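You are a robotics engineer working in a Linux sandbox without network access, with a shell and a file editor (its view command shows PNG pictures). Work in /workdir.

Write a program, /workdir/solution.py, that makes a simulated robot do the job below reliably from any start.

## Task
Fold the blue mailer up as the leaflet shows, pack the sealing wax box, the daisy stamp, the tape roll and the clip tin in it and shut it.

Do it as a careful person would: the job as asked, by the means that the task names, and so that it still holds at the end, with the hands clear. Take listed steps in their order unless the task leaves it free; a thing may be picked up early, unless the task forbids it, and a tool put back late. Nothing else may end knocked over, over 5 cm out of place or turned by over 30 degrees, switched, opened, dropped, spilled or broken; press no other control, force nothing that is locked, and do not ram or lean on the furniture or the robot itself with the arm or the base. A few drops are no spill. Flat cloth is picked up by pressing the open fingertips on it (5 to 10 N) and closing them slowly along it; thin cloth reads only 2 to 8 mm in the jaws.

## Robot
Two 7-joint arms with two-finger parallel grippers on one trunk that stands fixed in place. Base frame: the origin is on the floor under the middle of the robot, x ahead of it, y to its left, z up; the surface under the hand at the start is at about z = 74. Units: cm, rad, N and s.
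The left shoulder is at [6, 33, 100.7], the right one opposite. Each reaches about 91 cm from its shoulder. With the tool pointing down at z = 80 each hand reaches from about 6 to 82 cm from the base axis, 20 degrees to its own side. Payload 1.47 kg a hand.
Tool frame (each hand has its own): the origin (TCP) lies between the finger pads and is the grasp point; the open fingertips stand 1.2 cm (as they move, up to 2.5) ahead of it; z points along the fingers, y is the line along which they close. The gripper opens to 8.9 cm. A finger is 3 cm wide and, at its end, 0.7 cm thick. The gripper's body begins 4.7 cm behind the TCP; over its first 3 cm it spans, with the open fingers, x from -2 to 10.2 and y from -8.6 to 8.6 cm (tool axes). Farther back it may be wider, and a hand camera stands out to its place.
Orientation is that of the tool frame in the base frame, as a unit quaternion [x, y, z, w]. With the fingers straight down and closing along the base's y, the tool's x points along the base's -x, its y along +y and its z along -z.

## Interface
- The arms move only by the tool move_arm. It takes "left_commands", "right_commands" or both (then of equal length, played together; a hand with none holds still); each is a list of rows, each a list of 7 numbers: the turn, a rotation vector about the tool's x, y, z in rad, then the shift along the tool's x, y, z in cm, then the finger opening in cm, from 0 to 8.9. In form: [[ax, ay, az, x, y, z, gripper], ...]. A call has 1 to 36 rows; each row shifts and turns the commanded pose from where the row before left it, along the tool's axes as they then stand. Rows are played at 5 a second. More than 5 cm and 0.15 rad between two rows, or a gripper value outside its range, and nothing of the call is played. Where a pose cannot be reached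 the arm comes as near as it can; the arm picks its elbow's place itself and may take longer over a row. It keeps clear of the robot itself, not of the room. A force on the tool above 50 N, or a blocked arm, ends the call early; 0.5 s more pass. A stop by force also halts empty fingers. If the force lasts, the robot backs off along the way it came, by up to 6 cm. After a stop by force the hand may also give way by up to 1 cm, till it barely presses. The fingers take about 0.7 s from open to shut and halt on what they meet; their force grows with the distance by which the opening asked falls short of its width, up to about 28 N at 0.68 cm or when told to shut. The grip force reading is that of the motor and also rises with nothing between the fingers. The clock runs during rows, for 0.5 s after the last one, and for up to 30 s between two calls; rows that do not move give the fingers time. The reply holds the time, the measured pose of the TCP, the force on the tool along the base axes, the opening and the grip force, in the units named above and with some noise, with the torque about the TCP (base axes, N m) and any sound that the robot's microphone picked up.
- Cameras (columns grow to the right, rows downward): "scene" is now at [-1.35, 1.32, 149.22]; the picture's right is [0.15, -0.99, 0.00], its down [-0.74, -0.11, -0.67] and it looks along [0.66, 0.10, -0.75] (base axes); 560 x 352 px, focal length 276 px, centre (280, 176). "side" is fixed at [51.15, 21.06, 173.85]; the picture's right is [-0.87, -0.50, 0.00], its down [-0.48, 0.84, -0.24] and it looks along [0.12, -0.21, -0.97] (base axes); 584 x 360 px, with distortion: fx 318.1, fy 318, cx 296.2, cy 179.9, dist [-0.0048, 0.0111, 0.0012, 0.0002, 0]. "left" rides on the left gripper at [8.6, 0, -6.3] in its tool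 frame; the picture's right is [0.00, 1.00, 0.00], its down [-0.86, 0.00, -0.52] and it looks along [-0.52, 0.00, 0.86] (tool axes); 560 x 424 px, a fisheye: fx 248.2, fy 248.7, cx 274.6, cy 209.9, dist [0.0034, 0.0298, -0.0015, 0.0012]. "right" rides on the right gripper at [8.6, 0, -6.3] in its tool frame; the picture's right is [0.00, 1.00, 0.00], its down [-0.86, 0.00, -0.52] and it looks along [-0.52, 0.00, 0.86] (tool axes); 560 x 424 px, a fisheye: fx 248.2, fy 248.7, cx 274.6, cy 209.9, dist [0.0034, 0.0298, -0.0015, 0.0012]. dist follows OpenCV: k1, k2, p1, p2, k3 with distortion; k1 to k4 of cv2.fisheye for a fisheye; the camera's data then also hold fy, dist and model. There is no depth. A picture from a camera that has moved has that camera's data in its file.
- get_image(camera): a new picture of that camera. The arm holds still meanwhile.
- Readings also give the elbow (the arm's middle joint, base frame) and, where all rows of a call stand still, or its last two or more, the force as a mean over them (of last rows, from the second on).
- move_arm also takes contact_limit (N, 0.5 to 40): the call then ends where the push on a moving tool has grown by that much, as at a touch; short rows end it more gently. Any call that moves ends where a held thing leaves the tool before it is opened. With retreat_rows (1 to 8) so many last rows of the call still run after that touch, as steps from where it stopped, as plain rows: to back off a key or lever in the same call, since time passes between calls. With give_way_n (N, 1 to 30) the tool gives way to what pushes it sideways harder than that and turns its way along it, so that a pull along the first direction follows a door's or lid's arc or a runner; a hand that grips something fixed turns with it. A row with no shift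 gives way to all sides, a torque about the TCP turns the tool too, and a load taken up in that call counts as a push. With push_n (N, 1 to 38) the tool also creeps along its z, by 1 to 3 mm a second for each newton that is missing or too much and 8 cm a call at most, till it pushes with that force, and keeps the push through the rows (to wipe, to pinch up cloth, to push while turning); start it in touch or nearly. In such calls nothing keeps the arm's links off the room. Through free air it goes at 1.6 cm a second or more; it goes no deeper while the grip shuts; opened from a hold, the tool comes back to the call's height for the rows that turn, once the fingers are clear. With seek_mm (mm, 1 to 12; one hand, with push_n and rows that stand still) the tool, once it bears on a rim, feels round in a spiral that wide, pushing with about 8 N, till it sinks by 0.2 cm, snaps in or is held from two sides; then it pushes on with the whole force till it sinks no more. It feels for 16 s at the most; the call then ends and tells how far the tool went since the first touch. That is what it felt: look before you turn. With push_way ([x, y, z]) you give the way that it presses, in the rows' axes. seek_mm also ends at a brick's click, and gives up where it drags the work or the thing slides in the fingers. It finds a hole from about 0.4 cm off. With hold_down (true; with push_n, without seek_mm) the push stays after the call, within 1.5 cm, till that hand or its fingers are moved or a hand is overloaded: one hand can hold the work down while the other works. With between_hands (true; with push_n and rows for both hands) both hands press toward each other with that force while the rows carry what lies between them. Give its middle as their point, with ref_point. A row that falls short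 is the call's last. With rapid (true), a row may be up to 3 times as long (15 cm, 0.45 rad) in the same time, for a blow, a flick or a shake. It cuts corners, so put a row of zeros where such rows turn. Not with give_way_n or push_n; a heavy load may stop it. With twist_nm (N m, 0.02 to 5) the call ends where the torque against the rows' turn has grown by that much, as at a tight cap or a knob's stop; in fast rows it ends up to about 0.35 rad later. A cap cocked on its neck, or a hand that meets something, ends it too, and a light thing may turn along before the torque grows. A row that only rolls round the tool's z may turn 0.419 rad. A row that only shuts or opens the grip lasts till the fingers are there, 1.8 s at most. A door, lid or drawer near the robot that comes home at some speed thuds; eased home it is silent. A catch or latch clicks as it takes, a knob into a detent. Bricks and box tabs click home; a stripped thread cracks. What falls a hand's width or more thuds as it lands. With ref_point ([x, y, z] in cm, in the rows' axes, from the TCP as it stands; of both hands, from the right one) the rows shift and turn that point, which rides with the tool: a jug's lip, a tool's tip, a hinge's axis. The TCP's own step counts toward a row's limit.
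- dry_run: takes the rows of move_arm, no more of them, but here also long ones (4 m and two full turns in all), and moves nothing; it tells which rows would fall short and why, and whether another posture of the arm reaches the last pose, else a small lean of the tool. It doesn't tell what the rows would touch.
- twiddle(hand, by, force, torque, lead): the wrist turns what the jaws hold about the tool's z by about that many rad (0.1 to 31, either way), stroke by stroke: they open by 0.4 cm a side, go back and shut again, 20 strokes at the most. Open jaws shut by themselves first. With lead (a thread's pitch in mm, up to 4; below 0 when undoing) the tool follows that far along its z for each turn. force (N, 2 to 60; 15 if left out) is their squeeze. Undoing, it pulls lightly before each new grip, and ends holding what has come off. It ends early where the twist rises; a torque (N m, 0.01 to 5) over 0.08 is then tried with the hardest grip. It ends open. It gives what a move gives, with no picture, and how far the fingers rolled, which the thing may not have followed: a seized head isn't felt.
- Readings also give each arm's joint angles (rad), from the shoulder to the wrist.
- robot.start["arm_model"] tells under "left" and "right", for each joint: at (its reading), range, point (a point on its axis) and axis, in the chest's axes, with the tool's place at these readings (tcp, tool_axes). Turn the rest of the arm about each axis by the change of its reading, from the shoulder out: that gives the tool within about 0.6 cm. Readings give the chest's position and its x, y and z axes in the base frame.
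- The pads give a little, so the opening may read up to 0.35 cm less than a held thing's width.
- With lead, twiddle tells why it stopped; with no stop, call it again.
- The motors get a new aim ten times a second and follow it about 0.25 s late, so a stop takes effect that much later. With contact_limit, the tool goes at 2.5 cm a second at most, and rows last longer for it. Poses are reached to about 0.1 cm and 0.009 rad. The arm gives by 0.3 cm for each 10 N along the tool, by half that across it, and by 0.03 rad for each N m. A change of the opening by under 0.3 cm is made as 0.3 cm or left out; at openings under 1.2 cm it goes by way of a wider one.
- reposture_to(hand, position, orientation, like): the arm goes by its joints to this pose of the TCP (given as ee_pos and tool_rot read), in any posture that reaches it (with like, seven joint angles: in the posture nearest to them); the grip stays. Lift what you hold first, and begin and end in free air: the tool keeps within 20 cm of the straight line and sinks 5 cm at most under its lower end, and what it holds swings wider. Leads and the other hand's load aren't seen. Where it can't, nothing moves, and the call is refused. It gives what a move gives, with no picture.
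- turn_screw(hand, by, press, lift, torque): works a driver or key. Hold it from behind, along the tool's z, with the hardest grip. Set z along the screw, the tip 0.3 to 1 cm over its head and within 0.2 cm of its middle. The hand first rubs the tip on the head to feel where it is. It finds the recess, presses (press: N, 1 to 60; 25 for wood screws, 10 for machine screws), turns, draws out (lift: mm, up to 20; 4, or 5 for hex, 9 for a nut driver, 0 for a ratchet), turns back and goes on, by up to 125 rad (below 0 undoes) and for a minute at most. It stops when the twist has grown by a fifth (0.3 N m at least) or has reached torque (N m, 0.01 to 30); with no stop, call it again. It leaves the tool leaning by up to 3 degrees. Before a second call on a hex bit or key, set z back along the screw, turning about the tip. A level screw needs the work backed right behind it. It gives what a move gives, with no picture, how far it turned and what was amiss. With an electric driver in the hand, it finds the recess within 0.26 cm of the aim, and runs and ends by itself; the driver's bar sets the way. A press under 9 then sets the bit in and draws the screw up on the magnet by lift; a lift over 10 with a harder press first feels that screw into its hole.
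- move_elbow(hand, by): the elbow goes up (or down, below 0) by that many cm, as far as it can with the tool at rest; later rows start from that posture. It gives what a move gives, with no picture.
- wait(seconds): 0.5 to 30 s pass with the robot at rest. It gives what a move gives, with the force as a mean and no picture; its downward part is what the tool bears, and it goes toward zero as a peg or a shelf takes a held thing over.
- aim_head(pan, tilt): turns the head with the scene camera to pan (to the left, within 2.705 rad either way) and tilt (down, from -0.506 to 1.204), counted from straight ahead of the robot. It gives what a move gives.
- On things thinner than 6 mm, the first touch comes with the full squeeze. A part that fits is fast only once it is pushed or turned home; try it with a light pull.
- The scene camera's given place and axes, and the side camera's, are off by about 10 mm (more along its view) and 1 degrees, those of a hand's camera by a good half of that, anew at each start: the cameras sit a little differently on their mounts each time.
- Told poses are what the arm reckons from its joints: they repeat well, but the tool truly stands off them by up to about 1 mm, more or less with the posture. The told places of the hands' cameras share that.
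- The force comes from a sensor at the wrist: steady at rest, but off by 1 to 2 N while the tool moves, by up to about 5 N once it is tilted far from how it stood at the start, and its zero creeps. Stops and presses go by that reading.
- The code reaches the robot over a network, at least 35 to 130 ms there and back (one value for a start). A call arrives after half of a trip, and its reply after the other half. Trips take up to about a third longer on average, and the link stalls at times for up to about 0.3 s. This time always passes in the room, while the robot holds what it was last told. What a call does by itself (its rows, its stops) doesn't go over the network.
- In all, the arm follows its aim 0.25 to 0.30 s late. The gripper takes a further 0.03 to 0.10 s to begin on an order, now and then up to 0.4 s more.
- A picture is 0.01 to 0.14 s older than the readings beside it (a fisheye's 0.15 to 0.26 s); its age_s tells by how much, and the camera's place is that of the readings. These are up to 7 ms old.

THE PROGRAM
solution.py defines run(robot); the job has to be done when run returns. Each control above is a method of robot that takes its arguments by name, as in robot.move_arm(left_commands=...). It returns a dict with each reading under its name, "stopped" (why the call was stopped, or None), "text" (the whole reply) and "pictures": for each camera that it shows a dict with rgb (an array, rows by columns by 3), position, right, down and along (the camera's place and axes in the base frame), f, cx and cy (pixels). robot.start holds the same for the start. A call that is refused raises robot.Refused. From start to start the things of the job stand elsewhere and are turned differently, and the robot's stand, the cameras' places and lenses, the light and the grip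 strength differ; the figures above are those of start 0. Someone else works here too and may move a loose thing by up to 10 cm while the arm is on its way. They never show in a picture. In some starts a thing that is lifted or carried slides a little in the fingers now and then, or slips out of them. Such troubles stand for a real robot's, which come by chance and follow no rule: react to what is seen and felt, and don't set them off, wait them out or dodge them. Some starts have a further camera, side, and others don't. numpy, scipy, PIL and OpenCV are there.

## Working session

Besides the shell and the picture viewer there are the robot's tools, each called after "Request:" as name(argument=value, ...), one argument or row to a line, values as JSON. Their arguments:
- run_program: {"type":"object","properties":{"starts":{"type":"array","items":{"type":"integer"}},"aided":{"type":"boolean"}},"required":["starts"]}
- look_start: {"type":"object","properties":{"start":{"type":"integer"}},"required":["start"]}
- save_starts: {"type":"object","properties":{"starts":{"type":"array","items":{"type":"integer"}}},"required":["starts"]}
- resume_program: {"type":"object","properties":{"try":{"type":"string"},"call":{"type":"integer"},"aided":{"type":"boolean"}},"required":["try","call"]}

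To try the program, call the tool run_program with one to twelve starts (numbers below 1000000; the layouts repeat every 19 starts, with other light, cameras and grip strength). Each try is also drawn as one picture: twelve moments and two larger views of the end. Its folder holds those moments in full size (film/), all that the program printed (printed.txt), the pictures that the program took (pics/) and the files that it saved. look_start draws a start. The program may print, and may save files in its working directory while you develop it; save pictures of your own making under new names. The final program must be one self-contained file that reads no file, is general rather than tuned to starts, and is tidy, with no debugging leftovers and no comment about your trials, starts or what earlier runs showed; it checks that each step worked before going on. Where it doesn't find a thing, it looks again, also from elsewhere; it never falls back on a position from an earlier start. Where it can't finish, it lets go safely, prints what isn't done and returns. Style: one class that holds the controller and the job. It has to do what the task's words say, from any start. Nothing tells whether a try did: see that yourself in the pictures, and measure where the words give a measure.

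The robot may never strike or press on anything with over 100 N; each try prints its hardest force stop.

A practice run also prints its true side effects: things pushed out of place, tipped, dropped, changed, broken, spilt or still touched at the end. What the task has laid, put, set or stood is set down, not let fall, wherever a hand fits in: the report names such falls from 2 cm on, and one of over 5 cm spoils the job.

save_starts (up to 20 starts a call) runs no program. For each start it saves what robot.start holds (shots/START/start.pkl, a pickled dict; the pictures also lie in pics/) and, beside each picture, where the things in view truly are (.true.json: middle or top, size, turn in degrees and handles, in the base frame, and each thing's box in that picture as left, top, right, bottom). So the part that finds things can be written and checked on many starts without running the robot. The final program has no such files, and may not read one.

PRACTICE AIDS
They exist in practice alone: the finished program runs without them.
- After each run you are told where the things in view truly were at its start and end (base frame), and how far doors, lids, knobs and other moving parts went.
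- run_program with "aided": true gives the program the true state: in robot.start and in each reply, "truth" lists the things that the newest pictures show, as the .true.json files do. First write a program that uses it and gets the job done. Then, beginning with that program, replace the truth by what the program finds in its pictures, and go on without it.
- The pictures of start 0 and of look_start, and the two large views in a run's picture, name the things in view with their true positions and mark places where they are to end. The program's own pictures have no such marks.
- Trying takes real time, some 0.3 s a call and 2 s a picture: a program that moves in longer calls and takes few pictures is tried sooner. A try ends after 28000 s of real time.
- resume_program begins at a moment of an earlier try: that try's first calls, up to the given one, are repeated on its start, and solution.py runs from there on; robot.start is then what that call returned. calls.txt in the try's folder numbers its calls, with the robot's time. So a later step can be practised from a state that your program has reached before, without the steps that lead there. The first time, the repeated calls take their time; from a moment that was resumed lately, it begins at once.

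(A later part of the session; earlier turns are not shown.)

```bash
cd /workdir && cat dev.py exp.py exp_main.py mk final dry.py lg; cat vt.py | head -80
```

```text
import sys, pickle, time, base64
np.set_printoptions(precision=2, suppress=True, linewidth=200)
L, R = LEFT, RIGHT
LOG = open('log.txt', 'w')
def log(*a): print(*a, file=LOG, flush=True)
fmt = lambda v: '[' + ' '.join(f'{x:.1f}' for x in v) + ']'
class Dev(MailerJob):
    def __init__(self, robot):
        self.n = 0; self.T = {}; self.old = {}
        self.resumed = 'arm_model' not in robot.start or robot.start['clock'] > 1
        if 'arm_model' not in robot.start: robot.start['arm_model'] = ARM_MODEL
        super().__init__(robot); self.keep(robot.start)
    def keep(self, r):
        for t in r.get('truth', []) or []: self.T[t['name']] = t
    def who(self):
        f = sys._getframe(2)
        while f.f_code.co_name in ('move', 'move_both', 'reposture', 'ready', 'rest', 'call', 'pic'): f = f.f_back
        return f.f_code.co_name
    def tip(self, h):
        M = Rotation.from_quat(self.reading[h + '_tool_rot']).as_matrix()
        p = np.array(self.reading[h + '_ee_pos']) + M[:, 2] * fingertip(self.reading[h + '_finger_gap'])
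        return self.frame.T @ (p - self.origin)
    def call(self, name, **kw):
        try: r = super().call(name, **kw)
        except self.robot.Refused as e:
            log('REFUSED', name, str(e)[:200]); raise
        self.n += 1; self.keep(r)
        if name == 'reposture_to':
            h = kw['hand']; d = np.abs(np.array(r[h + '_joint angles']) - kw['like']).max()
            if sys._getframe(2).f_code.co_name != 'rest': log(f"#{self.n} {self.who()} ready {h[0]} {fmt(kw['like'])} off {d:.1f} cost {fmt(self.plan_note)}", r['stopped'] or '')
            elif d > .3 or r['stopped']: log(f'#{self.n} rest {h} off {d:.1f}', r['stopped'])
        if name == 'move_arm' or (name == 'wait' and kw['seconds'] > 1):
            self.say(self.who() if name == 'move_arm' else 'wait', [h for h in (L, R) if h + '_commands' in kw])
            extra = [l for l in r['text'].split('\n') if not l.startswith(('clock', 'left_', 'right_', 'chest', 'head pan', 'hardest', 'stops so', 'truth')) and 'joints allow' not in l]
            if extra: log('   !!', ' / '.join(extra)[:260], [fmt(r[h + '_joint angles']) for h in (L, R) if 'short' in r['text']])
        return r
    def say(self, tag='', hands=(L, R)):
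        r = self.reading
        s = ' '.join(f"{h[0].upper()}{fmt(self.tip(h))} F{fmt(self.frame.T @ np.array(r[h + '_wrist_force']))}" + (f" g{r[h + '_finger_gap']}" if r[h + '_finger_gap'] > .05 else '') for h in hands)
        now = {t['name'][12:]: t['now'] for t in r.get('truth', []) if 'now' in t}
        ch = {k: v for k, v in now.items() if abs(v - self.old.get(k, 0)) > 1.4}; self.old.update(ch)
        ang = ', '.join(f"{k} {v:.0f}" for k, v in ch.items()).replace('left ', 'L').replace('right ', 'R').replace(' wall', '')
        m = [t for t in r.get('truth', []) if t['name'] == 'blue mailer']
        ms = f"{fmt(self.frame.T @ (np.array(m[0]['centre']) - self.origin))} y{(m[0]['yaw'] + 90 - self.heading + 180) % 360 - 180:.0f} t{m[0]['tilt']}" if m else ''
        for t in r.get('truth', []):
            if t['name'] in GIFTS:
                p = np.array(t['centre']); was = self.old.get(t['name'], p); self.old[t['name']] = p
                if np.linalg.norm(p - was) > .25:
                    q = Rotation.from_quat(r['right_tool_rot']).as_matrix().T @ (p - r['right_ee_pos'])
                    ang += f" <{t['name'][:5]} {'tool' + fmt(q) if np.linalg.norm(q) < 6 else fmt(p)} t{t['tilt']}>"
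        log(f"#{self.n} {tag}: {s} | {ms} {ang}")
    def pic(self, *cams):
        for c in cams: r = self.call('get_image', camera=c)
        return r
    def spot_gift(self, view, name, middle, half):
        t = self.T.get(name)
        if 'fake' in vars(self.robot): return [middle, 0] if half == (4, 2) else [self.origin, 0] if half == (8, 10) else [np.r_[t['centre'][:2], middle[2]], t['yaw']]
        self.scores = []; r = super().spot_gift(view, name, middle, half)
        log(f'#{self.n} spot', name[:5], half, 'NONE' if r is None else f"err {fmt(r[0] - (*t['centre'][:2], t['foot_top_z'][1]))} {(r[1] - t['yaw'] + 90) % 180 - 90:.0f} from middle {fmt(r[0] - middle)}" if t else r, np.array(self.scores), t and (t['centre'], t['yaw'], t['tilt']))
        return r
    def holds(self, name): return 'fake' in vars(self.robot) or super().holds(name)
    def fit_gift(self, *a):
        r = super().fit_gift(*a); self.scores.append(r[0]); return r
    def fit(self, *a, **k):
        if 'fake' in vars(self.robot): p = self.true_pose(); self.set_frame(p, p[2]); return 1
        s = super().fit(*a, **k); self.shares.append(s); return s
    def search(self, *a):
        if 'fake' not in vars(self.robot): super().search(*a)
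    def scan(self, *a):
        if 'fake' not in vars(self.robot): super().scan(*a)
    def gifts(self):
        self.pic('scene')
        log('gifts', [(n[:5], fmt(self.frame.T @ (self.T[n]['centre'] - self.origin)), round(self.T[n]['yaw'] - self.heading), self.T[n]['tilt']) for n in GIFTS])
    def pivots(self):
        self.pic('side')
        for n, t in self.T.items():
            if 'pivot' in t: log(n, self.frame.T @ (t['pivot'] - self.origin), self.frame.T @ (t['centre'] - self.origin), t['now'], t['shut_open'], [self.frame.T @ (h - self.origin) for h in t.get('handles', [])])
    def view(self, camera):
        v = super().view(camera)
        if 'fake' in vars(self.robot): return v
        rec = dict(meta={k: x for k, x in v.items() if k not in ('rgb', 'blue', 'blueness', 'open')}, sum=int(v['rgb'].sum()), reading={k: x for k, x in self.reading.items() if k not in ('pictures', 'truth', 'text', 'arm_model')},
                   n=self.n, tag=getattr(self, 'tag', ''), T=self.T, state={k: getattr(self, k) for k in ('angles', 'origin', 'heading', 'table', 'camera_error')})
        open('views.txt', 'ab').write(base64.b64encode(pickle.dumps(rec)) + b'\n')
        return v
    def true_pose(self):
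        m = self.T['blue mailer']; return np.array([*m['centre'][:2], (m['yaw'] + 180) % 360 - 90])
    def true_angles(self):
        names = {'front wall': 'front', 'back wall': 'back', 'tuck flap': 'tuck'}
        return {names.get(n[12:], n[12:].replace('outer ', '')): t['now'] for n, t in self.T.items() if 'now' in t}
    def locate(self, *worked):
        self.tag = 'locate ' + ' '.join(worked); self.shares = []
        try: super().locate(*worked)
        finally:
            self.tag = ''
            if 'blue mailer' in self.T:
                ta = self.true_angles(); e = np.r_[self.origin[:2], self.heading] - self.true_pose()
                off = ' '.join(f"{n.replace('right ', 'R').replace('left ', 'L')}:{a:.0f}/{ta[n]:.0f}" for n, a in self.angles.items() if n in ta and (n in worked or (n not in self.locked and abs(a - ta[n]) > (15 if 'ear' in n or 'wing' in n else 3))))
                log(f'#{self.n} locate', fmt(np.r_[self.origin[:2], self.heading]), 'err', fmt(e), np.array(self.shares), off, f"t={self.reading['clock']:.0f}")
            else: log(f'#{self.n} locate', fmt(np.r_[self.origin[:2], self.heading]), np.array(self.shares), {n: round(self.angles[n]) for n in worked}, f"t={self.reading['clock']:.0f}")
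    def pack_gifts(self):
        super().pack_gifts()
        if self.T: self.gifts()
    def let_go(self):
        import traceback; log('STOP', traceback.format_exc()[-500:].replace('\n', ' | ')); self.say('STOP'); self.pic('scene', 'left', 'right'); super().let_go()
    def steps(self):
        def wrap(step):
            def go():
                name = step.__name__
                if 'fake' not in vars(self.robot): open(f'state_{name}.txt', 'wb').write(base64.b64encode(pickle.dumps((name, {k: v for k, v in vars(self).items() if k not in SKIP}))))
                log(f'== {name} after call {self.n}'); step()
                if name == 'prepare': log('table', self.table, 'edge', self.edge, 'lane', self.lane)
            return go
        S = super().steps(); names = [s.__name__ for _, s in S]
        return [(n, wrap(s)) for n, s in S[names.index(self.first) if self.first else 0:names.index(LAST) + 1]]

SKIP = ('robot', 'reading', 'arms', 'resumed', 'first')
def run(robot):
    b = Dev(robot); b.first = None; b.shares = []
    assert b.resumed == bool(STATE)
    if b.resumed:
        b.first, state = pickle.loads(base64.b64decode(STATE)); vars(b).update(state); b.keep(robot.start)
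    b.run()
    if b.T: log('END', {k: v for k, v in b.true_angles().items() if k in ('lid', 'tuck') or 'wing' in k}, b.reading['clock'])
LAST = 'shut'

def stages(b):
    def begin():
        b.tag = 'find'; b.move_both({h: [b.here(h, gap=0)] for h in (L, R)}); b.find_blank(); log('found', b.origin, b.heading, b.true_pose())
        b.rest(L, R); b.tag = 'first'; log('share', b.fit(b.look()[1:], reaches=(4, 3, 2, 1)), b.origin, b.heading); b.feel_table(); log('table', b.table)
        b.tag = 'calibrate'; log('share', b.calibrate(), b.origin, b.heading, b.camera_error)
        b.tag = 'survey'; b.survey(b.origin[1] - 37); b.tray = np.mean([b.T[n]['centre'][1] for n in GIFTS if n in b.T]); b.Y = max(12, b.tray + 37.5); b.rest(R); b.locate('flat')
        b.left_bound = max(b.Y + 45, 55); log('edge', b.edge, 'Y', b.Y)
        for i in range(3):
            if abs(b.origin[0] - b.edge - 3.3) < 0.5 and abs(b.heading + 7) < 3 and abs(b.origin[1] - b.Y) < 1: break
            b.slide(b.edge + 3.3, b.Y, -8); b.locate('slid')
    def back(): b.crease_back(); b.fold_back(); b.locate('back')
    def pull(least):
        for i in range(3):
            log('overhang', b.overhang(-1))
            if b.overhang(-1) > least: break
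            b.turn_to_edge(); b.locate()
    def front():
        above = [b.pin(-2.4, 16), b.pin(1.8, 7), b.pin(3, 0.8)]
        b.ready(L, above + above[::-1]); b.move(L, above); b.pin_floor(3)
        b.fold_front(); b.locate('front'); b.move(L, [b.here(L, (0, 0, 1.5))], step=0.5); b.pin_floor(0); b.locate()
    def right_ears(): b.fold_ear(-1, 'back'); b.locate('back ear'); b.fold_ear(-1, 'front'); b.locate('front ear'); pull(2.4)
    def square(): b.square_walls(); b.locate('square'); pull(2.0)
    def right_wall():
        b.raise_right_side(); b.roll_over(-1); b.grip_side(-1); b.move(L, [b.here(L, d) for d in ((0, 0, 2.5), (-1, 0, 9), (-4, 0, 19))]); b.rest(L); b.locate()
    def left_ears():
        b.carry(-1, max(52, b.edge + 1), b.Y - 11, 0); b.locate()
        b.fold_ear(1, 'back'); b.locate('back ear'); b.fold_ear(1, 'front'); b.locate('front ear')
    def left_wall():
        b.carry(-1, max(b.edge + 6.2, 56), b.Y - 11, 0); b.locate()
        b.raise_left_side(); b.roll_over(1); b.release_side(1); b.locate()
        b.carry(-1, b.edge + 5.5, min(b.Y - 5, max(b.Y - 10, 15)), 0); b.release_side(-1); b.locate()
    def pack():
        for n in GIFTS: b.pack(n); b.locate('packed'); b.gifts()
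        b.rest(R); b.locate('full')
    def wings():
        b.fold_lid_wing(1); b.locate('wing'); b.fold_lid_wing(-1); b.locate('wing')
    def lower(): b.lower_lid(); b.locate('lowered')
    def bend(): b.bend_tuck(); b.locate('bent')
    def tuck(): b.tuck_in(); b.locate('shut'); b.say(); b.gifts(); log(b.true_angles())
    return [(f.__name__, f) for f in (begin, back, front, right_ears, square, right_wall, left_ears, left_wall, pack, wings, lower, bend, tuck)]
#!/bin/bash
# ./mk            fresh build;  ./mk RUN STAGE   build that resumes at this stage of that run
cd /workdir; cat a_head.py b_motion.py c_vision.py d_steps.py e_pack.py f_shut.py g_job.py dev.py armmodel.py exp.py > solution.py
if [ -n "$2" ]; then d=$(ls -d runs/$1*); [ -f $d/state_$2.txt ] || { echo NO STATE; echo "raise SystemExit" > solution.py; exit 1; }; echo "STATE = '$(cat $d/state_$2.txt)'" >> solution.py; echo $d $(grep "^== $2 " $d/log.txt); else echo "STATE = None" >> solution.py; fi
python3 -m py_compile solution.py
#!/bin/bash
cd /workdir; cat a_head.py b_motion.py c_vision.py d_steps.py e_pack.py f_shut.py g_job.py z_main.py | grep -v '#dev$' > solution.py; python3 -m py_compile solution.py
"""kinematic dry run: python3 dry.py edge Y [grep]"""
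import sys,os,pickle,numpy as np,runpy,inspect,time
os.environ['OMP_NUM_THREADS']='1'
from scipy.spatial.transform import Rotation as Rot
from kin import *
A=arms(0)
class Dry:
    class Refused(Exception): pass
    def __init__(s,edge,Y):
        st=pickle.load(open('/workdir/shots/0/start.pkl','rb')); s.fake=1; s.pics=st['pictures']; s.lid=0; s.edge=edge; s.Y=Y; s.box=[edge+12,Y+1,12]
        s.q={h:np.array(st[h+'_joint angles']) for h in A}
        s.g={h:8.9 for h in A}; s.cmd={h:A[h].fk(s.q[h])[:2] for h in A}; s.start={**st,**s.reply()}
    def reply(s):
        r={'stopped':None,'text':'clock click','clock':0,'pictures':{},'truth':[{'name':'blue mailer','centre':[s.box[0],s.box[1],74.1],'yaw':s.box[2]-90,'tilt':0},{'name':'blue mailer lid','now':s.lid}]+[{'name':n,'centre':[62+4*(i%2*2-1),s.Y-37.5+5*(i//2*2-1),75.4],'foot_top_z':[74.4,76.4],'yaw':20,'tilt':0} for i,n in enumerate(('sealing wax box','daisy stamp','tape roll','clip tin'))]}
        for h in A:
            p,M=s.cmd[h]; r.update({h+'_ee_pos':list(p),h+'_tool_rot':list(Rot.from_matrix(M).as_quat()),h+'_wrist_force':[0,0,0],h+'_finger_gap':s.g[h],h+'_gripper_force':0,h+'_joint angles':list(s.q[h])})
        return r
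    def move_arm(s,left_commands=None,right_commands=None,**kw):
        st=inspect.stack(0); names=[f.function for f in st]
        for h,rows in (('left',left_commands),('right',right_commands)):
            p,M=s.cmd[h]
            for r in rows or []:
                assert np.linalg.norm(r[:3])<=.15 and np.linalg.norm(r[3:6])<=5
                p=p+M@np.array(r[3:6]); M=M@Rot.from_rotvec(r[:3]).as_matrix(); s.g[h]=r[6]
                s.q[h],e,_=A[h].ik(s.q[h],p,M)
                if e>.3: print('   short',names[3:6],h,round(e,1))
                if 'feel_table' in names and 'contact_limit' in kw and (p[0]>s.edge-1.1 if h=='right' else p[2]<76.7):
                    s.cmd[h]=(p,M); return dict(s.reply(),stopped='force')
            s.cmd[h]=(p,M)
        fr=[f.frame.f_locals for f in st if f.function in('slide','carry') and 'x' in f.frame.f_locals]
        if 'lower_lid' in names: s.lid=41
        if 'bend_tuck' in names: s.lid=56
        if fr: s.box=[fr[0]['x'],fr[0]['y'],fr[0]['heading']]
        return s.reply()
    def reposture_to(s,hand,position,orientation,like):
        s.cmd[hand]=(np.array(position,float),Rot.from_quat(orientation).as_matrix()); s.q[hand]=A[hand].ik(like,*s.cmd[hand])[0]
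        return s.reply()
    def get_image(s,camera): return {'truth':s.reply()['truth'],'pictures':s.pics}
    def aim_head(s,**k): return s.reply()
    def wait(s,seconds): return s.reply()
def go(a):
    d=f'/workdir/tmp/dry{a[0]}_{a[1]}'; os.makedirs(d,exist_ok=True); os.chdir(d); runpy.run_path('/workdir/solution.py')['run'](Dry(*a))
    out=[]
    for l in open('log.txt'):
        if ' ready ' in l:
            c=np.array(l.split('cost [')[1].split(']')[0].split(),float)
            if (c[:7].sum()>1.0 or c[7:].max()>1.2) if len(sys.argv)<2 else any(k in l for k in sys.argv[1:]): out.append(f'{a} {l.strip()}')
    return '\n'.join(out)
if __name__=='__main__':
    from multiprocessing import Pool
    print('cost: miss room ease wall inner low other | in out')
    with Pool(2) as P: print('\n'.join(P.map(go,eval(os.environ.get('S','[(47.8,12),(47.8,31),(47.8,18),(47.8,25),(52.8,25),(52.8,29)]')),1)))
#!/bin/bash
d=$(ls -d /workdir/runs/* | sort | tail -${1:-1}); for x in $d; do echo == $x; cat $x/log.txt; done
"""offline vision stub"""
import sys,pickle,json,glob,time,os
sys.path.insert(0,'/workdir')
import cam
from PIL import Image
exec(''.join(open('/workdir/'+f).read() for f in ('a_head.py','b_motion.py','c_vision.py','d_steps.py','e_pack.py','f_shut.py','g_job.py')))
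np.set_printoptions(precision=2,suppress=True,linewidth=200)
class Stub:
    def __init__(s,i=0): s.start=pickle.load(open(f'/workdir/shots/{i}/start.pkl','rb')); s.pics=dict(s.start['pictures'])
    def get_image(s,camera): return {'pictures':{camera:s.pics[camera]}}
def truth(i):
    T={}
    for f in glob.glob(f'/workdir/shots/{i}/pics/*.true.json'):
        d=json.load(open(f)); T.update({t['name']:t for t in (d if isinstance(d,list) else d['things'])})
    return T
def loadpic(f):
    c=cam.load(f); return {k:(np.array(v) if isinstance(v,list) else v) for k,v in c.items()}
def overlay(b,v,zoom=1,crop=True,size=(560,424)):
    im=(255*(v['rgb']/255)**.7).astype(np.uint8); im[~v['open']]//=2
    px=b.project(v,b.rims()[0])[0]
    lo,hi=px.min(0)-12,px.max(0)+12
    z=min(size[0]/(hi-lo)[0],size[1]/(hi-lo)[1]) if crop else 1
    if not crop: lo=np.zeros(2)
    im=cv2.warpAffine(im,np.array([[z,0,-z*lo[0]],[0,z,-z*lo[1]]]),size,flags=cv2.INTER_CUBIC)
    for rim in np.split(np.rint(16*(px-lo)*z).astype(np.int32),np.cumsum(RIM_SIZES)[:-1]): cv2.polylines(im,[rim],True,(255,255,0),1,cv2.LINE_AA,4)
    return im
def sheet(ims,cols=3):
    ims=list(ims); ims+=[np.zeros_like(ims[0])]*(-len(ims)%cols)
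    Image.fromarray(np.vstack([np.hstack(ims[i:i+cols]) for i in range(0,len(ims),cols)])).save('/workdir/tmp/a.png')
import base64
def records(run):
    d=glob.glob(f'/workdir/runs/{run}*')[0]; R=[pickle.loads(base64.b64decode(l)) for l in open(d+'/views.txt','rb')]
    files=sorted(glob.glob(d+'/pics/*.png'),key=lambda f:int(os.path.basename(f).split('_')[0])); k=0
    for r in R:
        while True:
            f=files[k]; k+=1
            if f.endswith(r['meta']['camera']+'.png'):
                rgb=np.array(Image.open(f).convert('RGB'))
                if int(rgb.sum())==r['sum']: break
        r['meta']['rgb']=rgb; r['file']=f
    return R
def replay(run,i=None):
    """a job and its views, rebuilt with the current code"""
    i=int(glob.glob(f'/workdir/runs/{run}*')[0].split('start')[1])%19
    r=Stub(i); b=MailerJob(r); R=records(run)
    for x in R:
        r.pics[x['meta']['camera']]=x['meta']; b.reading=x['reading']; b.camera_error=x['state']['camera_error']; x['view']=b.view(x['meta']['camera'])
    b.table=R[-1]['state']['table']
    return b,R
NAMES={'front wall':'front','back wall':'back','tuck flap':'tuck'}
def tangles(T): return {NAMES.get(n[12:],n[12:].replace('outer ','')):t['now'] for n,t in T.items() if 'now' in t}
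def tpose(T): m=T['blue mailer']; return np.array([*m['centre'][:2],(m['yaw']+180)%360-90])
```

```bash
cd /workdir && ls runs | tail -12; grep -n "== pack_gifts" runs/054_start14/log.txt; sed -n '/== pack_gifts/,$p' runs/054_start14/log.txt | cut -c1-210
```

```text
051_start7
052_start14
052_start4
052_start7
053_start14
054_start1
054_start14
054_start2
054_start3
054_start5
054_start6
055_start6
140:== pack_gifts after call 199
== pack_gifts after call 199
#200 seek_gifts ready r [0.0 0.5 0.6 1.4 -0.3 1.4 -2.5] off 0.0 cost [0.0 0.0 0.0 0.0 0.0 0.0 0.0 0.4 0.4] 
#202 spot seali (22, 26) err [0.0 0.1 0.1] 2 from middle [9.1 3.0 0.0] [0.9 0.9 0.9 0.9] ([75.1, -4.2, 75.4], -14.0, 0)
#203 take ready r [0.4 1.0 0.1 0.7 -0.3 1.2 -2.4] off 0.0 cost [34.0 1.5 2.0 0.0 1.1 0.0 0.0 0.4 9.2] 
#204 take: R[21.3 -24.2 6.8] F[-0.4 -0.4 0.6] g5.57 | [-0.1 -0.0 0.0] y1 t0 
#206 spot seali (4, 4) err [0.0 0.1 0.1] 0 from middle [0.0 0.1 0.0] [0.96 0.96 0.96 0.96] ([75.1, -4.2, 75.4], -14.0, 0)
#207 take: R[21.3 -24.2 1.7] F[-0.4 -0.6 0.2] g5.57 | [-0.1 -0.0 0.0] y1 t0 
#208 take: R[21.4 -24.2 1.4] F[-0.4 -0.7 0.3] g3.15 | [-0.1 -0.0 0.0] y1 t0 
#209 pack: R[0.4 -4.5 8.7] F[-0.2 -0.4 0.0] g3.15 | [-0.1 -0.0 0.0] y1 t0  <seali tool[0.0 0.0 2.4] t0>
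#211 spot seali (4, 2) err [0.4 -0.3 0.0] -8 from middle [0.4 -0.4 0.0] [0.79 0.79 0.79 0.79] ([54.5, 15.8, 82.8], -1.0, 0)
#212 set_down: R[-0.0 -4.6 3.2] F[-0.1 -0.3 -0.4] g3.15 | [-0.1 -0.0 0.0] y1 t0  <seali tool[0.0 0.0 2.4] t0>
#213 set_down: R[0.1 -4.5 1.1] F[-0.1 -0.0 0.7] g3.15 | [0.0 0.1 0.0] y1 t0  <seali tool[0.1 0.1 2.4] t0>
   !! stopped in row 12 (right hand): the force on the tool changed by as much as was asked; the commanded pose now lies on the row's line, as far along as the tool got []
#214 set_down: R[-0.1 -4.6 8.6] F[-0.1 -0.5 0.0] g3.63 | [-0.1 -0.2 0.0] y1 t0 
#216 spot seali (8, 10) err [0.6 0.0 0.0] -0 from middle [0.5 -4.6 0.0] [0.78 0.78 0.78 0.78] ([54.1, 15.7, 75.2], -1.0, 0)
#217 pack: R[-4.5 -22.0 17.1] F[-0.4 -0.2 -0.1] g3.63 | [-0.1 -0.2 0.0] y1 t0 
#220 locate [54.2 20.2 -0.3] err [0.1 0.1 -0.3] [0.96]  t=434
#221 seek_gifts ready r [0.0 0.5 0.6 1.4 -0.3 1.4 -2.5] off 0.0 cost [0.0 0.0 0.0 0.0 0.0 0.0 0.0 0.1 0.4] 
#223 spot daisy (22, 26) err [-0.1 0.2 0.1] 0 from middle [-2.7 -3.0 0.0] [0.95 0.08 0.13 0.08] ([63.4, -10.3, 75.5], -107.0, 0)
#224 take ready r [0.4 0.7 0.1 1.2 -0.2 1.4 -0.8] off 0.0 cost [32.2 1.5 0.0 0.0 0.0 0.0 0.0 0.5 3.4] 
#225 take: R[9.3 -30.2 6.7] F[-0.2 -0.8 0.4] g5.36 | [-0.1 -0.1 0.0] y0 t0  <daisy [66.8 -9.1 75.5] t0>
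#227 spot daisy (4, 4) NONE [0] ([70.6, -7.7, 75.5], -112.0, 0)
#228 take: R[9.2 -30.2 13.6] F[-0.3 -0.4 -0.3] g5.36 | [-0.1 -0.1 0.0] y0 t0  <daisy [70.6 -7.7 75.5] t0>
#229 seek_gifts ready r [0.1 0.5 0.5 1.4 -0.2 1.4 -2.6] off 0.0 cost [0.0 0.0 0.0 0.0 0.0 0.0 0.0 0.2 0.4] 
#231 spot daisy (22, 26) err [-0.1 0.1 0.1] 1 from middle [4.5 -0.5 0.0] [0.93 0.12 0.03 0.02] ([70.6, -7.7, 75.5], -112.0, 0)
#232 take ready r [0.5 0.7 -0.2 1.2 0.4 1.1 2.1] off 0.0 cost [38.4 1.5 0.0 0.0 0.0 0.0 0.0 0.4 3.2] 
#233 take: R[16.4 -27.7 6.7] F[-0.1 -0.3 0.4] g5.36 | [-0.1 -0.1 0.0] y0 t0 
#235 spot daisy (4, 4) err [-0.2 -0.0 0.1] 1 from middle [-0.1 -0.1 0.0] [0.78 0.2  0.33] ([70.6, -7.7, 75.5], -112.0, 0)
#236 take: R[16.4 -27.7 1.5] F[-0.2 -0.5 0.2] g5.36 | [-0.1 -0.1 0.0] y0 t0 
#237 take: R[16.4 -27.7 1.4] F[-0.4 -0.2 0.3] g2.99 | [-0.1 -0.1 0.0] y0 t0 
#238 pack: R[0.1 -29.0 5.1] F[-0.5 -0.3 0.0] g2.99 | [-0.1 -0.1 0.0] y0 t0  <daisy tool[0.0 0.0 2.3] t8>
#239 pack: R[-1.9 -0.4 8.7] F[-0.2 -0.3 0.0] g2.99 | [-0.1 -0.1 0.0] y0 t0  <daisy tool[0.1 0.1 2.4] t0>
#241 spot daisy (4, 2) err [-0.4 0.1 0.1] 4 from middle [-0.5 0.1 0.0] [0.95] ([52.2, 19.8, 82.8], -180.0, 0)
#242 set_down: R[-1.4 -0.4 3.3] F[-0.4 -0.5 -0.2] g2.99 | [-0.1 -0.1 0.0] y0 t0  <daisy tool[0.1 0.0 2.4] t0>
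#243 set_down: R[-1.4 -0.4 1.4] F[-0.7 -0.2 0.6] g2.99 | [-0.1 -0.1 0.0] y0 t0  <daisy tool[-0.0 0.0 2.4] t0>
   !! stopped in row 11 (right hand): the force on the tool changed by as much as was asked; the commanded pose now lies on the row's line, as far along as the tool got []
#244 set_down: R[-1.5 -0.4 8.8] F[-0.3 -0.5 0.2] g3.52 | [-0.1 -0.1 0.0] y0 t0 
#246 spot daisy (8, 10) err [-0.1 0.1 0.0] -2 from middle [-1.5 -0.2 0.0] [1.] ([52.8, 19.8, 75.3], 180.0, 0)
#247 pack: R[-3.5 -21.9 17.3] F[-0.5 -0.4 0.0] g3.52 | [-0.1 -0.1 0.0] y0 t0 
#250 locate [54.2 20.1 -0.2] err [0.1 0.0 -0.2] [0.96]  t=490
#251 seek_gifts ready r [-0.0 0.5 0.7 1.4 -0.3 1.4 -2.5] off 0.0 cost [0.0 0.0 0.0 0.0 0.0 0.0 0.0 0.1 0.4] 
#253 spot tape  (22, 26) err [0.1 0.1 0.1] -77 from middle [-1.2 4.9 0.0] [0.94 0.57 0.94 0.15] ([64.7, -2.3, 75.4], -103.0, 0)
#254 take ready r [-0.0 0.7 0.8 1.5 -0.7 1.0 -2.3] off 0.0 cost [0.0 1.0 0.3 0.0 0.0 0.0 0.0 0.3 0.7] 
#255 take: R[10.5 -22.3 6.7] F[-0.3 -0.5 0.0] g6.51 | [-0.1 -0.0 0.0] y0 t0 
#257 spot tape  (4, 4) err [0.0 0.1 0.1] -78 from middle [-0.0 0.1 0.0] [0.96 0.96 0.96 0.96] ([64.7, -2.3, 75.4], -103.0, 0)
#258 take: R[10.5 -22.3 1.6] F[-0.1 -0.1 0.1] g6.51 | [-0.1 -0.0 0.0] y0 t0 
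#259 take: R[10.6 -22.3 1.3] F[-0.4 -0.5 0.1] g4.07 | [-0.1 -0.0 0.0] y0 t0 
#260 pack: R[-1.7 4.2 8.4] F[-0.6 -0.3 -0.3] g4.07 | [-0.1 -0.0 0.0] y0 t0  <tape  tool[-0.0 0.0 2.3] t0>
#262 spot tape  (4, 2) err [1.3 1.3 0.1] -78 from middle [1.2 1.3 0.0] [0.51 0.45 0.61 0.5 ] ([52.5, 24.3, 82.7], -103.0, 0)
#263 set_down: R[-2.5 4.2 3.2] F[-0.3 -0.4 0.0] g4.07 | [-0.1 -0.0 0.0] y0 t0  <tape  tool[-0.1 -0.0 2.2] t0>
#264 set_down: R[-2.6 4.2 1.6] F[-0.3 -0.4 0.7] g4.07 | [-0.1 -0.0 0.0] y0 t0  <tape  tool[-0.1 0.1 2.2] t0>
   !! stopped in row 9 (right hand): the force on the tool changed by as much as was asked; the commanded pose now lies on the row's line, as far along as the tool got []
#265 set_down: R[-2.6 4.1 8.7] F[-0.4 -0.4 0.2] g4.6 | [-0.1 -0.0 0.0] y0 t0  <tape  [51.7 24.4 75.2] t0>
#267 spot tape  (8, 10) err [4.7 -9.2 0.0] -72 from middle [2.2 -4.9 0.0] [0.49 0.41 0.53] ([51.7, 24.4, 75.2], -105.0, 0)
#268 pack: R[-4.9 -22.1 17.0] F[-0.4 -0.2 -0.1] g4.6 | [-0.1 -0.0 0.0] y0 t0 
#271 locate [54.2 20.1 -0.2] err [0.1 0.0 -0.2] [0.96]  t=523
#272 seek_gifts ready r [0.0 0.5 0.5 1.4 -0.3 1.4 -2.5] off 0.0 cost [0.0 0.0 0.0 0.0 0.0 0.0 0.0 0.1 0.4] 
#274 spot clip  (22, 26) err [-0.2 0.2 0.1] 82 from middle [8.1 -4.9 0.0] [0.97] ([74.3, -12.2, 75.4], -85.0, 0)
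#275 take ready r [-0.0 0.8 0.6 1.2 -0.6 1.1 -2.6] off 0.0 cost [9.7 1.5 1.1 0.0 0.1 0.0 0.0 0.4 2.7] 
#276 take: R[19.9 -32.1 6.7] F[-0.3 -0.4 0.1] g6.72 | [-0.1 -0.0 0.0] y0 t0 
#278 spot clip  (4, 4) err [-0.2 0.2 0.1] 85 from middle [0.0 0.0 0.0] [0.98 0.98 0.98 0.98] ([74.3, -12.2, 75.4], -85.0, 0)
#279 take: R[19.9 -32.1 1.7] F[-0.2 -0.4 0.0] g6.72 | [-0.1 -0.0 0.0] y0 t0 
#280 take: R[20.0 -32.1 1.2] F[-0.1 -0.2 0.2] g4.28 | [-0.1 -0.0 0.0] y0 t0 
#281 pack: R[2.8 2.2 8.8] F[0.1 -0.4 -0.4] g4.28 | [-0.1 -0.0 0.0] y0 t0  <clip  tool[-0.1 0.0 2.3] t1>
#283 spot clip  (4, 2) err [0.3 0.1 -0.2] 84 from middle [0.7 0.1 0.0] [1. 1. 1.] ([57.1, 22.3, 82.9], -84.0, 1)
#284 set_down: R[2.2 2.3 3.3] F[-0.3 -0.2 -0.1] g4.28 | [-0.1 -0.0 0.0] y0 t0  <clip  tool[-0.1 0.0 2.3] t1>
#285 set_down: R[2.1 2.2 1.0] F[-0.5 -0.2 0.2] g4.28 | [-0.1 -0.0 0.0] y0 t0 back 89 <clip  tool[-0.2 0.1 2.3] t0>
   !! stopped in row 12 (right hand): the force on the tool changed by as much as was asked; the commanded pose now lies on the row's line, as far along as the tool got []
#286 set_down: R[1.9 2.2 8.6] F[-0.3 -0.2 -0.2] g4.76 | [-0.1 -0.0 0.0] y0 t0 
#288 spot clip  (8, 10) err [-0.0 0.1 0.0] 84 from middle [2.3 2.4 0.0] [1. 1.] ([56.5, 22.4, 75.2], -84.0, 0)
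#289 pack: R[-4.6 -22.0 17.0] F[-0.2 -0.2 0.1] g4.76 | [-0.1 -0.0 0.0] y0 t0 
#292 locate [54.2 20.1 -0.2] err [0.1 0.0 -0.2] [0.97]  t=557
#297 locate [54.2 20.1 -0.7] err [0.1 0.0 -0.7] [0.94]  t=564
gifts [('seali', '[0.0 -4.6 1.1]', 1, 0), ('daisy', '[-1.5 -0.5 1.2]', -178, 0), ('tape ', '[-2.5 4.2 1.1]', -104, 0), ('clip ', '[2.3 2.3 1.1]', -83, 0)]
== fold_lid_wings after call 298
#299 hold_lid ready r [0.5 0.8 -0.1 0.9 0.7 1.3 2.0] off 0.0 cost [0.0 0.0 0.0 0.0 0.0 0.0 0.0 0.1 0.1] 
#300 hold_lid: R[7.0 -3.8 15.9] F[-0.2 -0.1 2.8] g0.21 | [-0.1 -0.0 0.0] y1 t0 
#301 fold_lid_wing ready l [-0.3 0.8 0.1 1.0 0.6 1.8 -0.1] off 0.1 cost [0.0 0.0 0.0 0.0 0.0 0.0 0.0 0.2 0.2] 
#302 fold_lid_wing: L[3.8 4.9 11.8] F[-1.2 0.7 -0.1] | [-0.1 -0.1 0.0] y1 t0 Llid wing 161
#303 wait:  | [-0.1 -0.1 0.0] y1 t0 
#304 fold_lid_wing: L[2.9 13.3 24.2] F[-0.4 0.4 0.3] | [-0.1 -0.1 0.0] y1 t0 Llid wing 94
#305 release_lid: R[8.2 -6.8 25.5] F[-0.1 -0.2 0.3] g4.0 | [-0.1 -0.1 0.0] y1 t0 
#311 locate [54.1 20.0 -0.8] err [0.0 0.0 -0.8] [0.93] Llid wing:99/94 t=591
#312 hold_lid ready l [-0.2 0.5 -0.0 1.3 0.6 1.6 1.4] off 0.0 cost [0.0 0.0 0.0 0.0 0.0 0.0 0.0 0.1 0.1] 
#313 hold_lid: L[7.0 3.7 15.6] F[-0.4 0.2 0.3] g0.21 | [0.1 0.1 0.0] y-0 t0 
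#314 fold_lid_wing ready r [0.2 0.8 0.2 1.1 0.6 1.3 0.3] off 0.0 cost [0.0 0.0 0.0 0.0 0.0 0.0 0.0 0.2 0.2] 
#315 fold_lid_wing: R[3.9 -4.8 11.8] F[-0.9 -0.6 0.0] | [0.1 0.1 0.0] y-0 t0 Rlid wing 162
#316 wait:  | [0.1 0.1 0.0] y-0 t0 
#317 fold_lid_wing: R[3.0 -13.5 24.3] F[-0.0 0.2 0.1] | [0.1 0.1 0.0] y-0 t0 Rlid wing 95
#318 release_lid: L[8.4 6.7 25.5] F[-0.3 0.1 0.5] g4.0 | [0.1 0.1 0.0] y-0 t0 
#324 locate [54.3 20.1 -1.1] err [0.1 0.0 -0.1] [0.94] Rlid wing:101/95 t=621
== make_lid after call 324
#325 hold_lid ready l [-0.2 0.5 0.1 1.3 0.6 1.6 1.4] off 0.0 cost [0.0 0.0 0.0 0.0 0.0 0.0 0.0 0.1 0.1] 
#326 hold_lid: L[7.0 3.8 15.6] F[-0.3 -0.0 1.0] g0.21 | [-0.1 -0.0 0.0] y0 t0 
#327 lower_lid: L[-0.9 3.9 8.5] F[-1.0 -0.6 1.8] g0.21 | [3.2 -0.1 0.0] y0 t0 lid 73, back 91 <seali [57.3 15.4 75.2] t0> <daisy [55.9 19.5 75.3] t0> <tape  [55.0 24.3 75.2] t0> <clip  [59.8 22.2 75.2] t0>
#328 wait:  | [3.2 -0.1 0.0] y0 t0 
#329 lower_lid: L[2.2 3.8 13.3] F[-0.6 0.2 0.0] g0.21 | [3.1 -0.1 0.0] y0 t0 tuck flap -0, lid 40
#330 release_lid: L[-7.2 6.8 20.9] F[-0.7 -0.0 0.3] g4.0 | [0.2 -0.1 0.0] y0 t0 
#335 locate [57.3 20.0 -1.5] err [-0.1 0.0 -0.5] [0.91] lid:41/40 t=645
== make_tuck after call 335
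#336 bend_tuck ready r [0.5 0.6 0.6 1.2 -0.6 1.1 -2.2] off 0.0 cost [0.0 0.0 0.0 0.0 0.0 0.0 0.0 0.4 0.5] 
#337 bend_tuck: R[-7.4 0.2 7.2] F[0.0 -0.1 0.6] | [0.1 -0.0 0.0] y0 t0 tuck flap 1, lid 85
#338 back_up ready l [-0.3 0.7 0.2 1.2 0.4 1.5 0.8] off 0.0 cost [0.0 0.0 0.0 0.0 0.0 0.0 0.0 0.1 0.1] 
#339 back_up: L[7.0 -0.1 5.8] F[-0.3 -0.1 0.4] | [0.1 -0.0 0.0] y0 t0 
#340 back_up: L[5.6 -0.0 5.9] F[-0.1 0.5 0.7] | [-0.3 -0.0 0.0] y0 t0  <seali [57.0 15.4 75.2] t0> <daisy [55.4 19.4 75.3] t0> <tape  [54.5 24.2 75.2] t0> <clip  [59.4 22.2 75.2] t0>
#341 bend_tuck: R[-7.1 0.2 5.4] F[-3.1 0.6 2.1] | [-0.1 -0.0 0.0] y0 t0 tuck flap 40, front 91, lid 88
#342 bend_tuck: R[-11.8 -1.3 18.9] F[-0.2 0.1 0.0] | [-0.3 -0.0 0.0] y0 t0 lid 55, tuck flap 17
#343 let_be: L[7.9 9.6 19.9] F[-0.2 0.1 0.4] | [-0.3 -0.0 0.0] y0 t0 
#349 locate [56.9 20.0 -1.0] err [-0.1 -0.0 -0.0] [0.96] tuck:15/17 t=677
== shut after call 349
#350 back_up ready l [-0.3 0.6 0.2 1.3 0.5 1.5 0.8] off 0.0 cost [0.0 0.0 0.0 0.0 0.0 0.0 0.0 0.1 0.1] 
#351 back_up: L[7.3 -0.1 5.9] F[-0.5 0.3 0.5] | [0.1 0.0 0.0] y0 t0 
#352 back_up: L[5.8 -0.2 6.0] F[-0.0 0.2 1.2] | [-0.1 0.0 0.0] y0 t0  <seali [56.7 15.4 75.2] t0>
#353 tuck_in ready r [1.2 0.3 -0.1 2.0 -1.5 0.7 -1.0] off 0.1 cost [0.0 0.0 0.0 0.0 0.0 0.0 0.6 0.5 0.4] 
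#354 tuck_in: R[-9.1 -0.2 14.1] F[-0.4 -0.1 0.1] | [-0.1 0.0 0.0] y0 t0 
#355 tuck_in: R[-5.1 -0.0 8.8] F[-2.6 0.2 0.5] | [-0.0 0.1 0.0] y-1 t0 tuck flap 105, lid 48
#356 tuck_in: R[-6.2 -0.3 6.4] F[-2.0 0.7 0.5] | [-0.1 0.1 0.0] y-1 t0 tuck flap 114, lid 67
#357 tuck_in: R[-2.2 0.4 10.4] F[-0.1 -0.0 0.1] | [-0.1 0.1 0.0] y-1 t0 tuck flap 103, front 90
#358 tuck_in: R[-2.2 0.4 5.8] F[-1.1 -1.3 4.1] | [-0.1 0.1 0.0] y-1 t0 lid 91, tuck flap 88
#359 tuck_in: R[-2.2 0.4 20.4] F[-0.0 0.1 0.1] | [-0.1 0.1 0.0] y-1 t0 
#360 let_be: L[7.9 9.7 19.9] F[-0.3 0.3 0.3] | [-0.1 0.1 0.0] y-1 t0 
#366 locate [56.7 20.1 -1.8] err [-0.1 -0.0 0.2] [0.98] lid:100/91 t=716
END {'right lid wing': 94.6, 'left lid wing': 94.3, 'lid': 91.2, 'tuck': 88.4} 716.4
```

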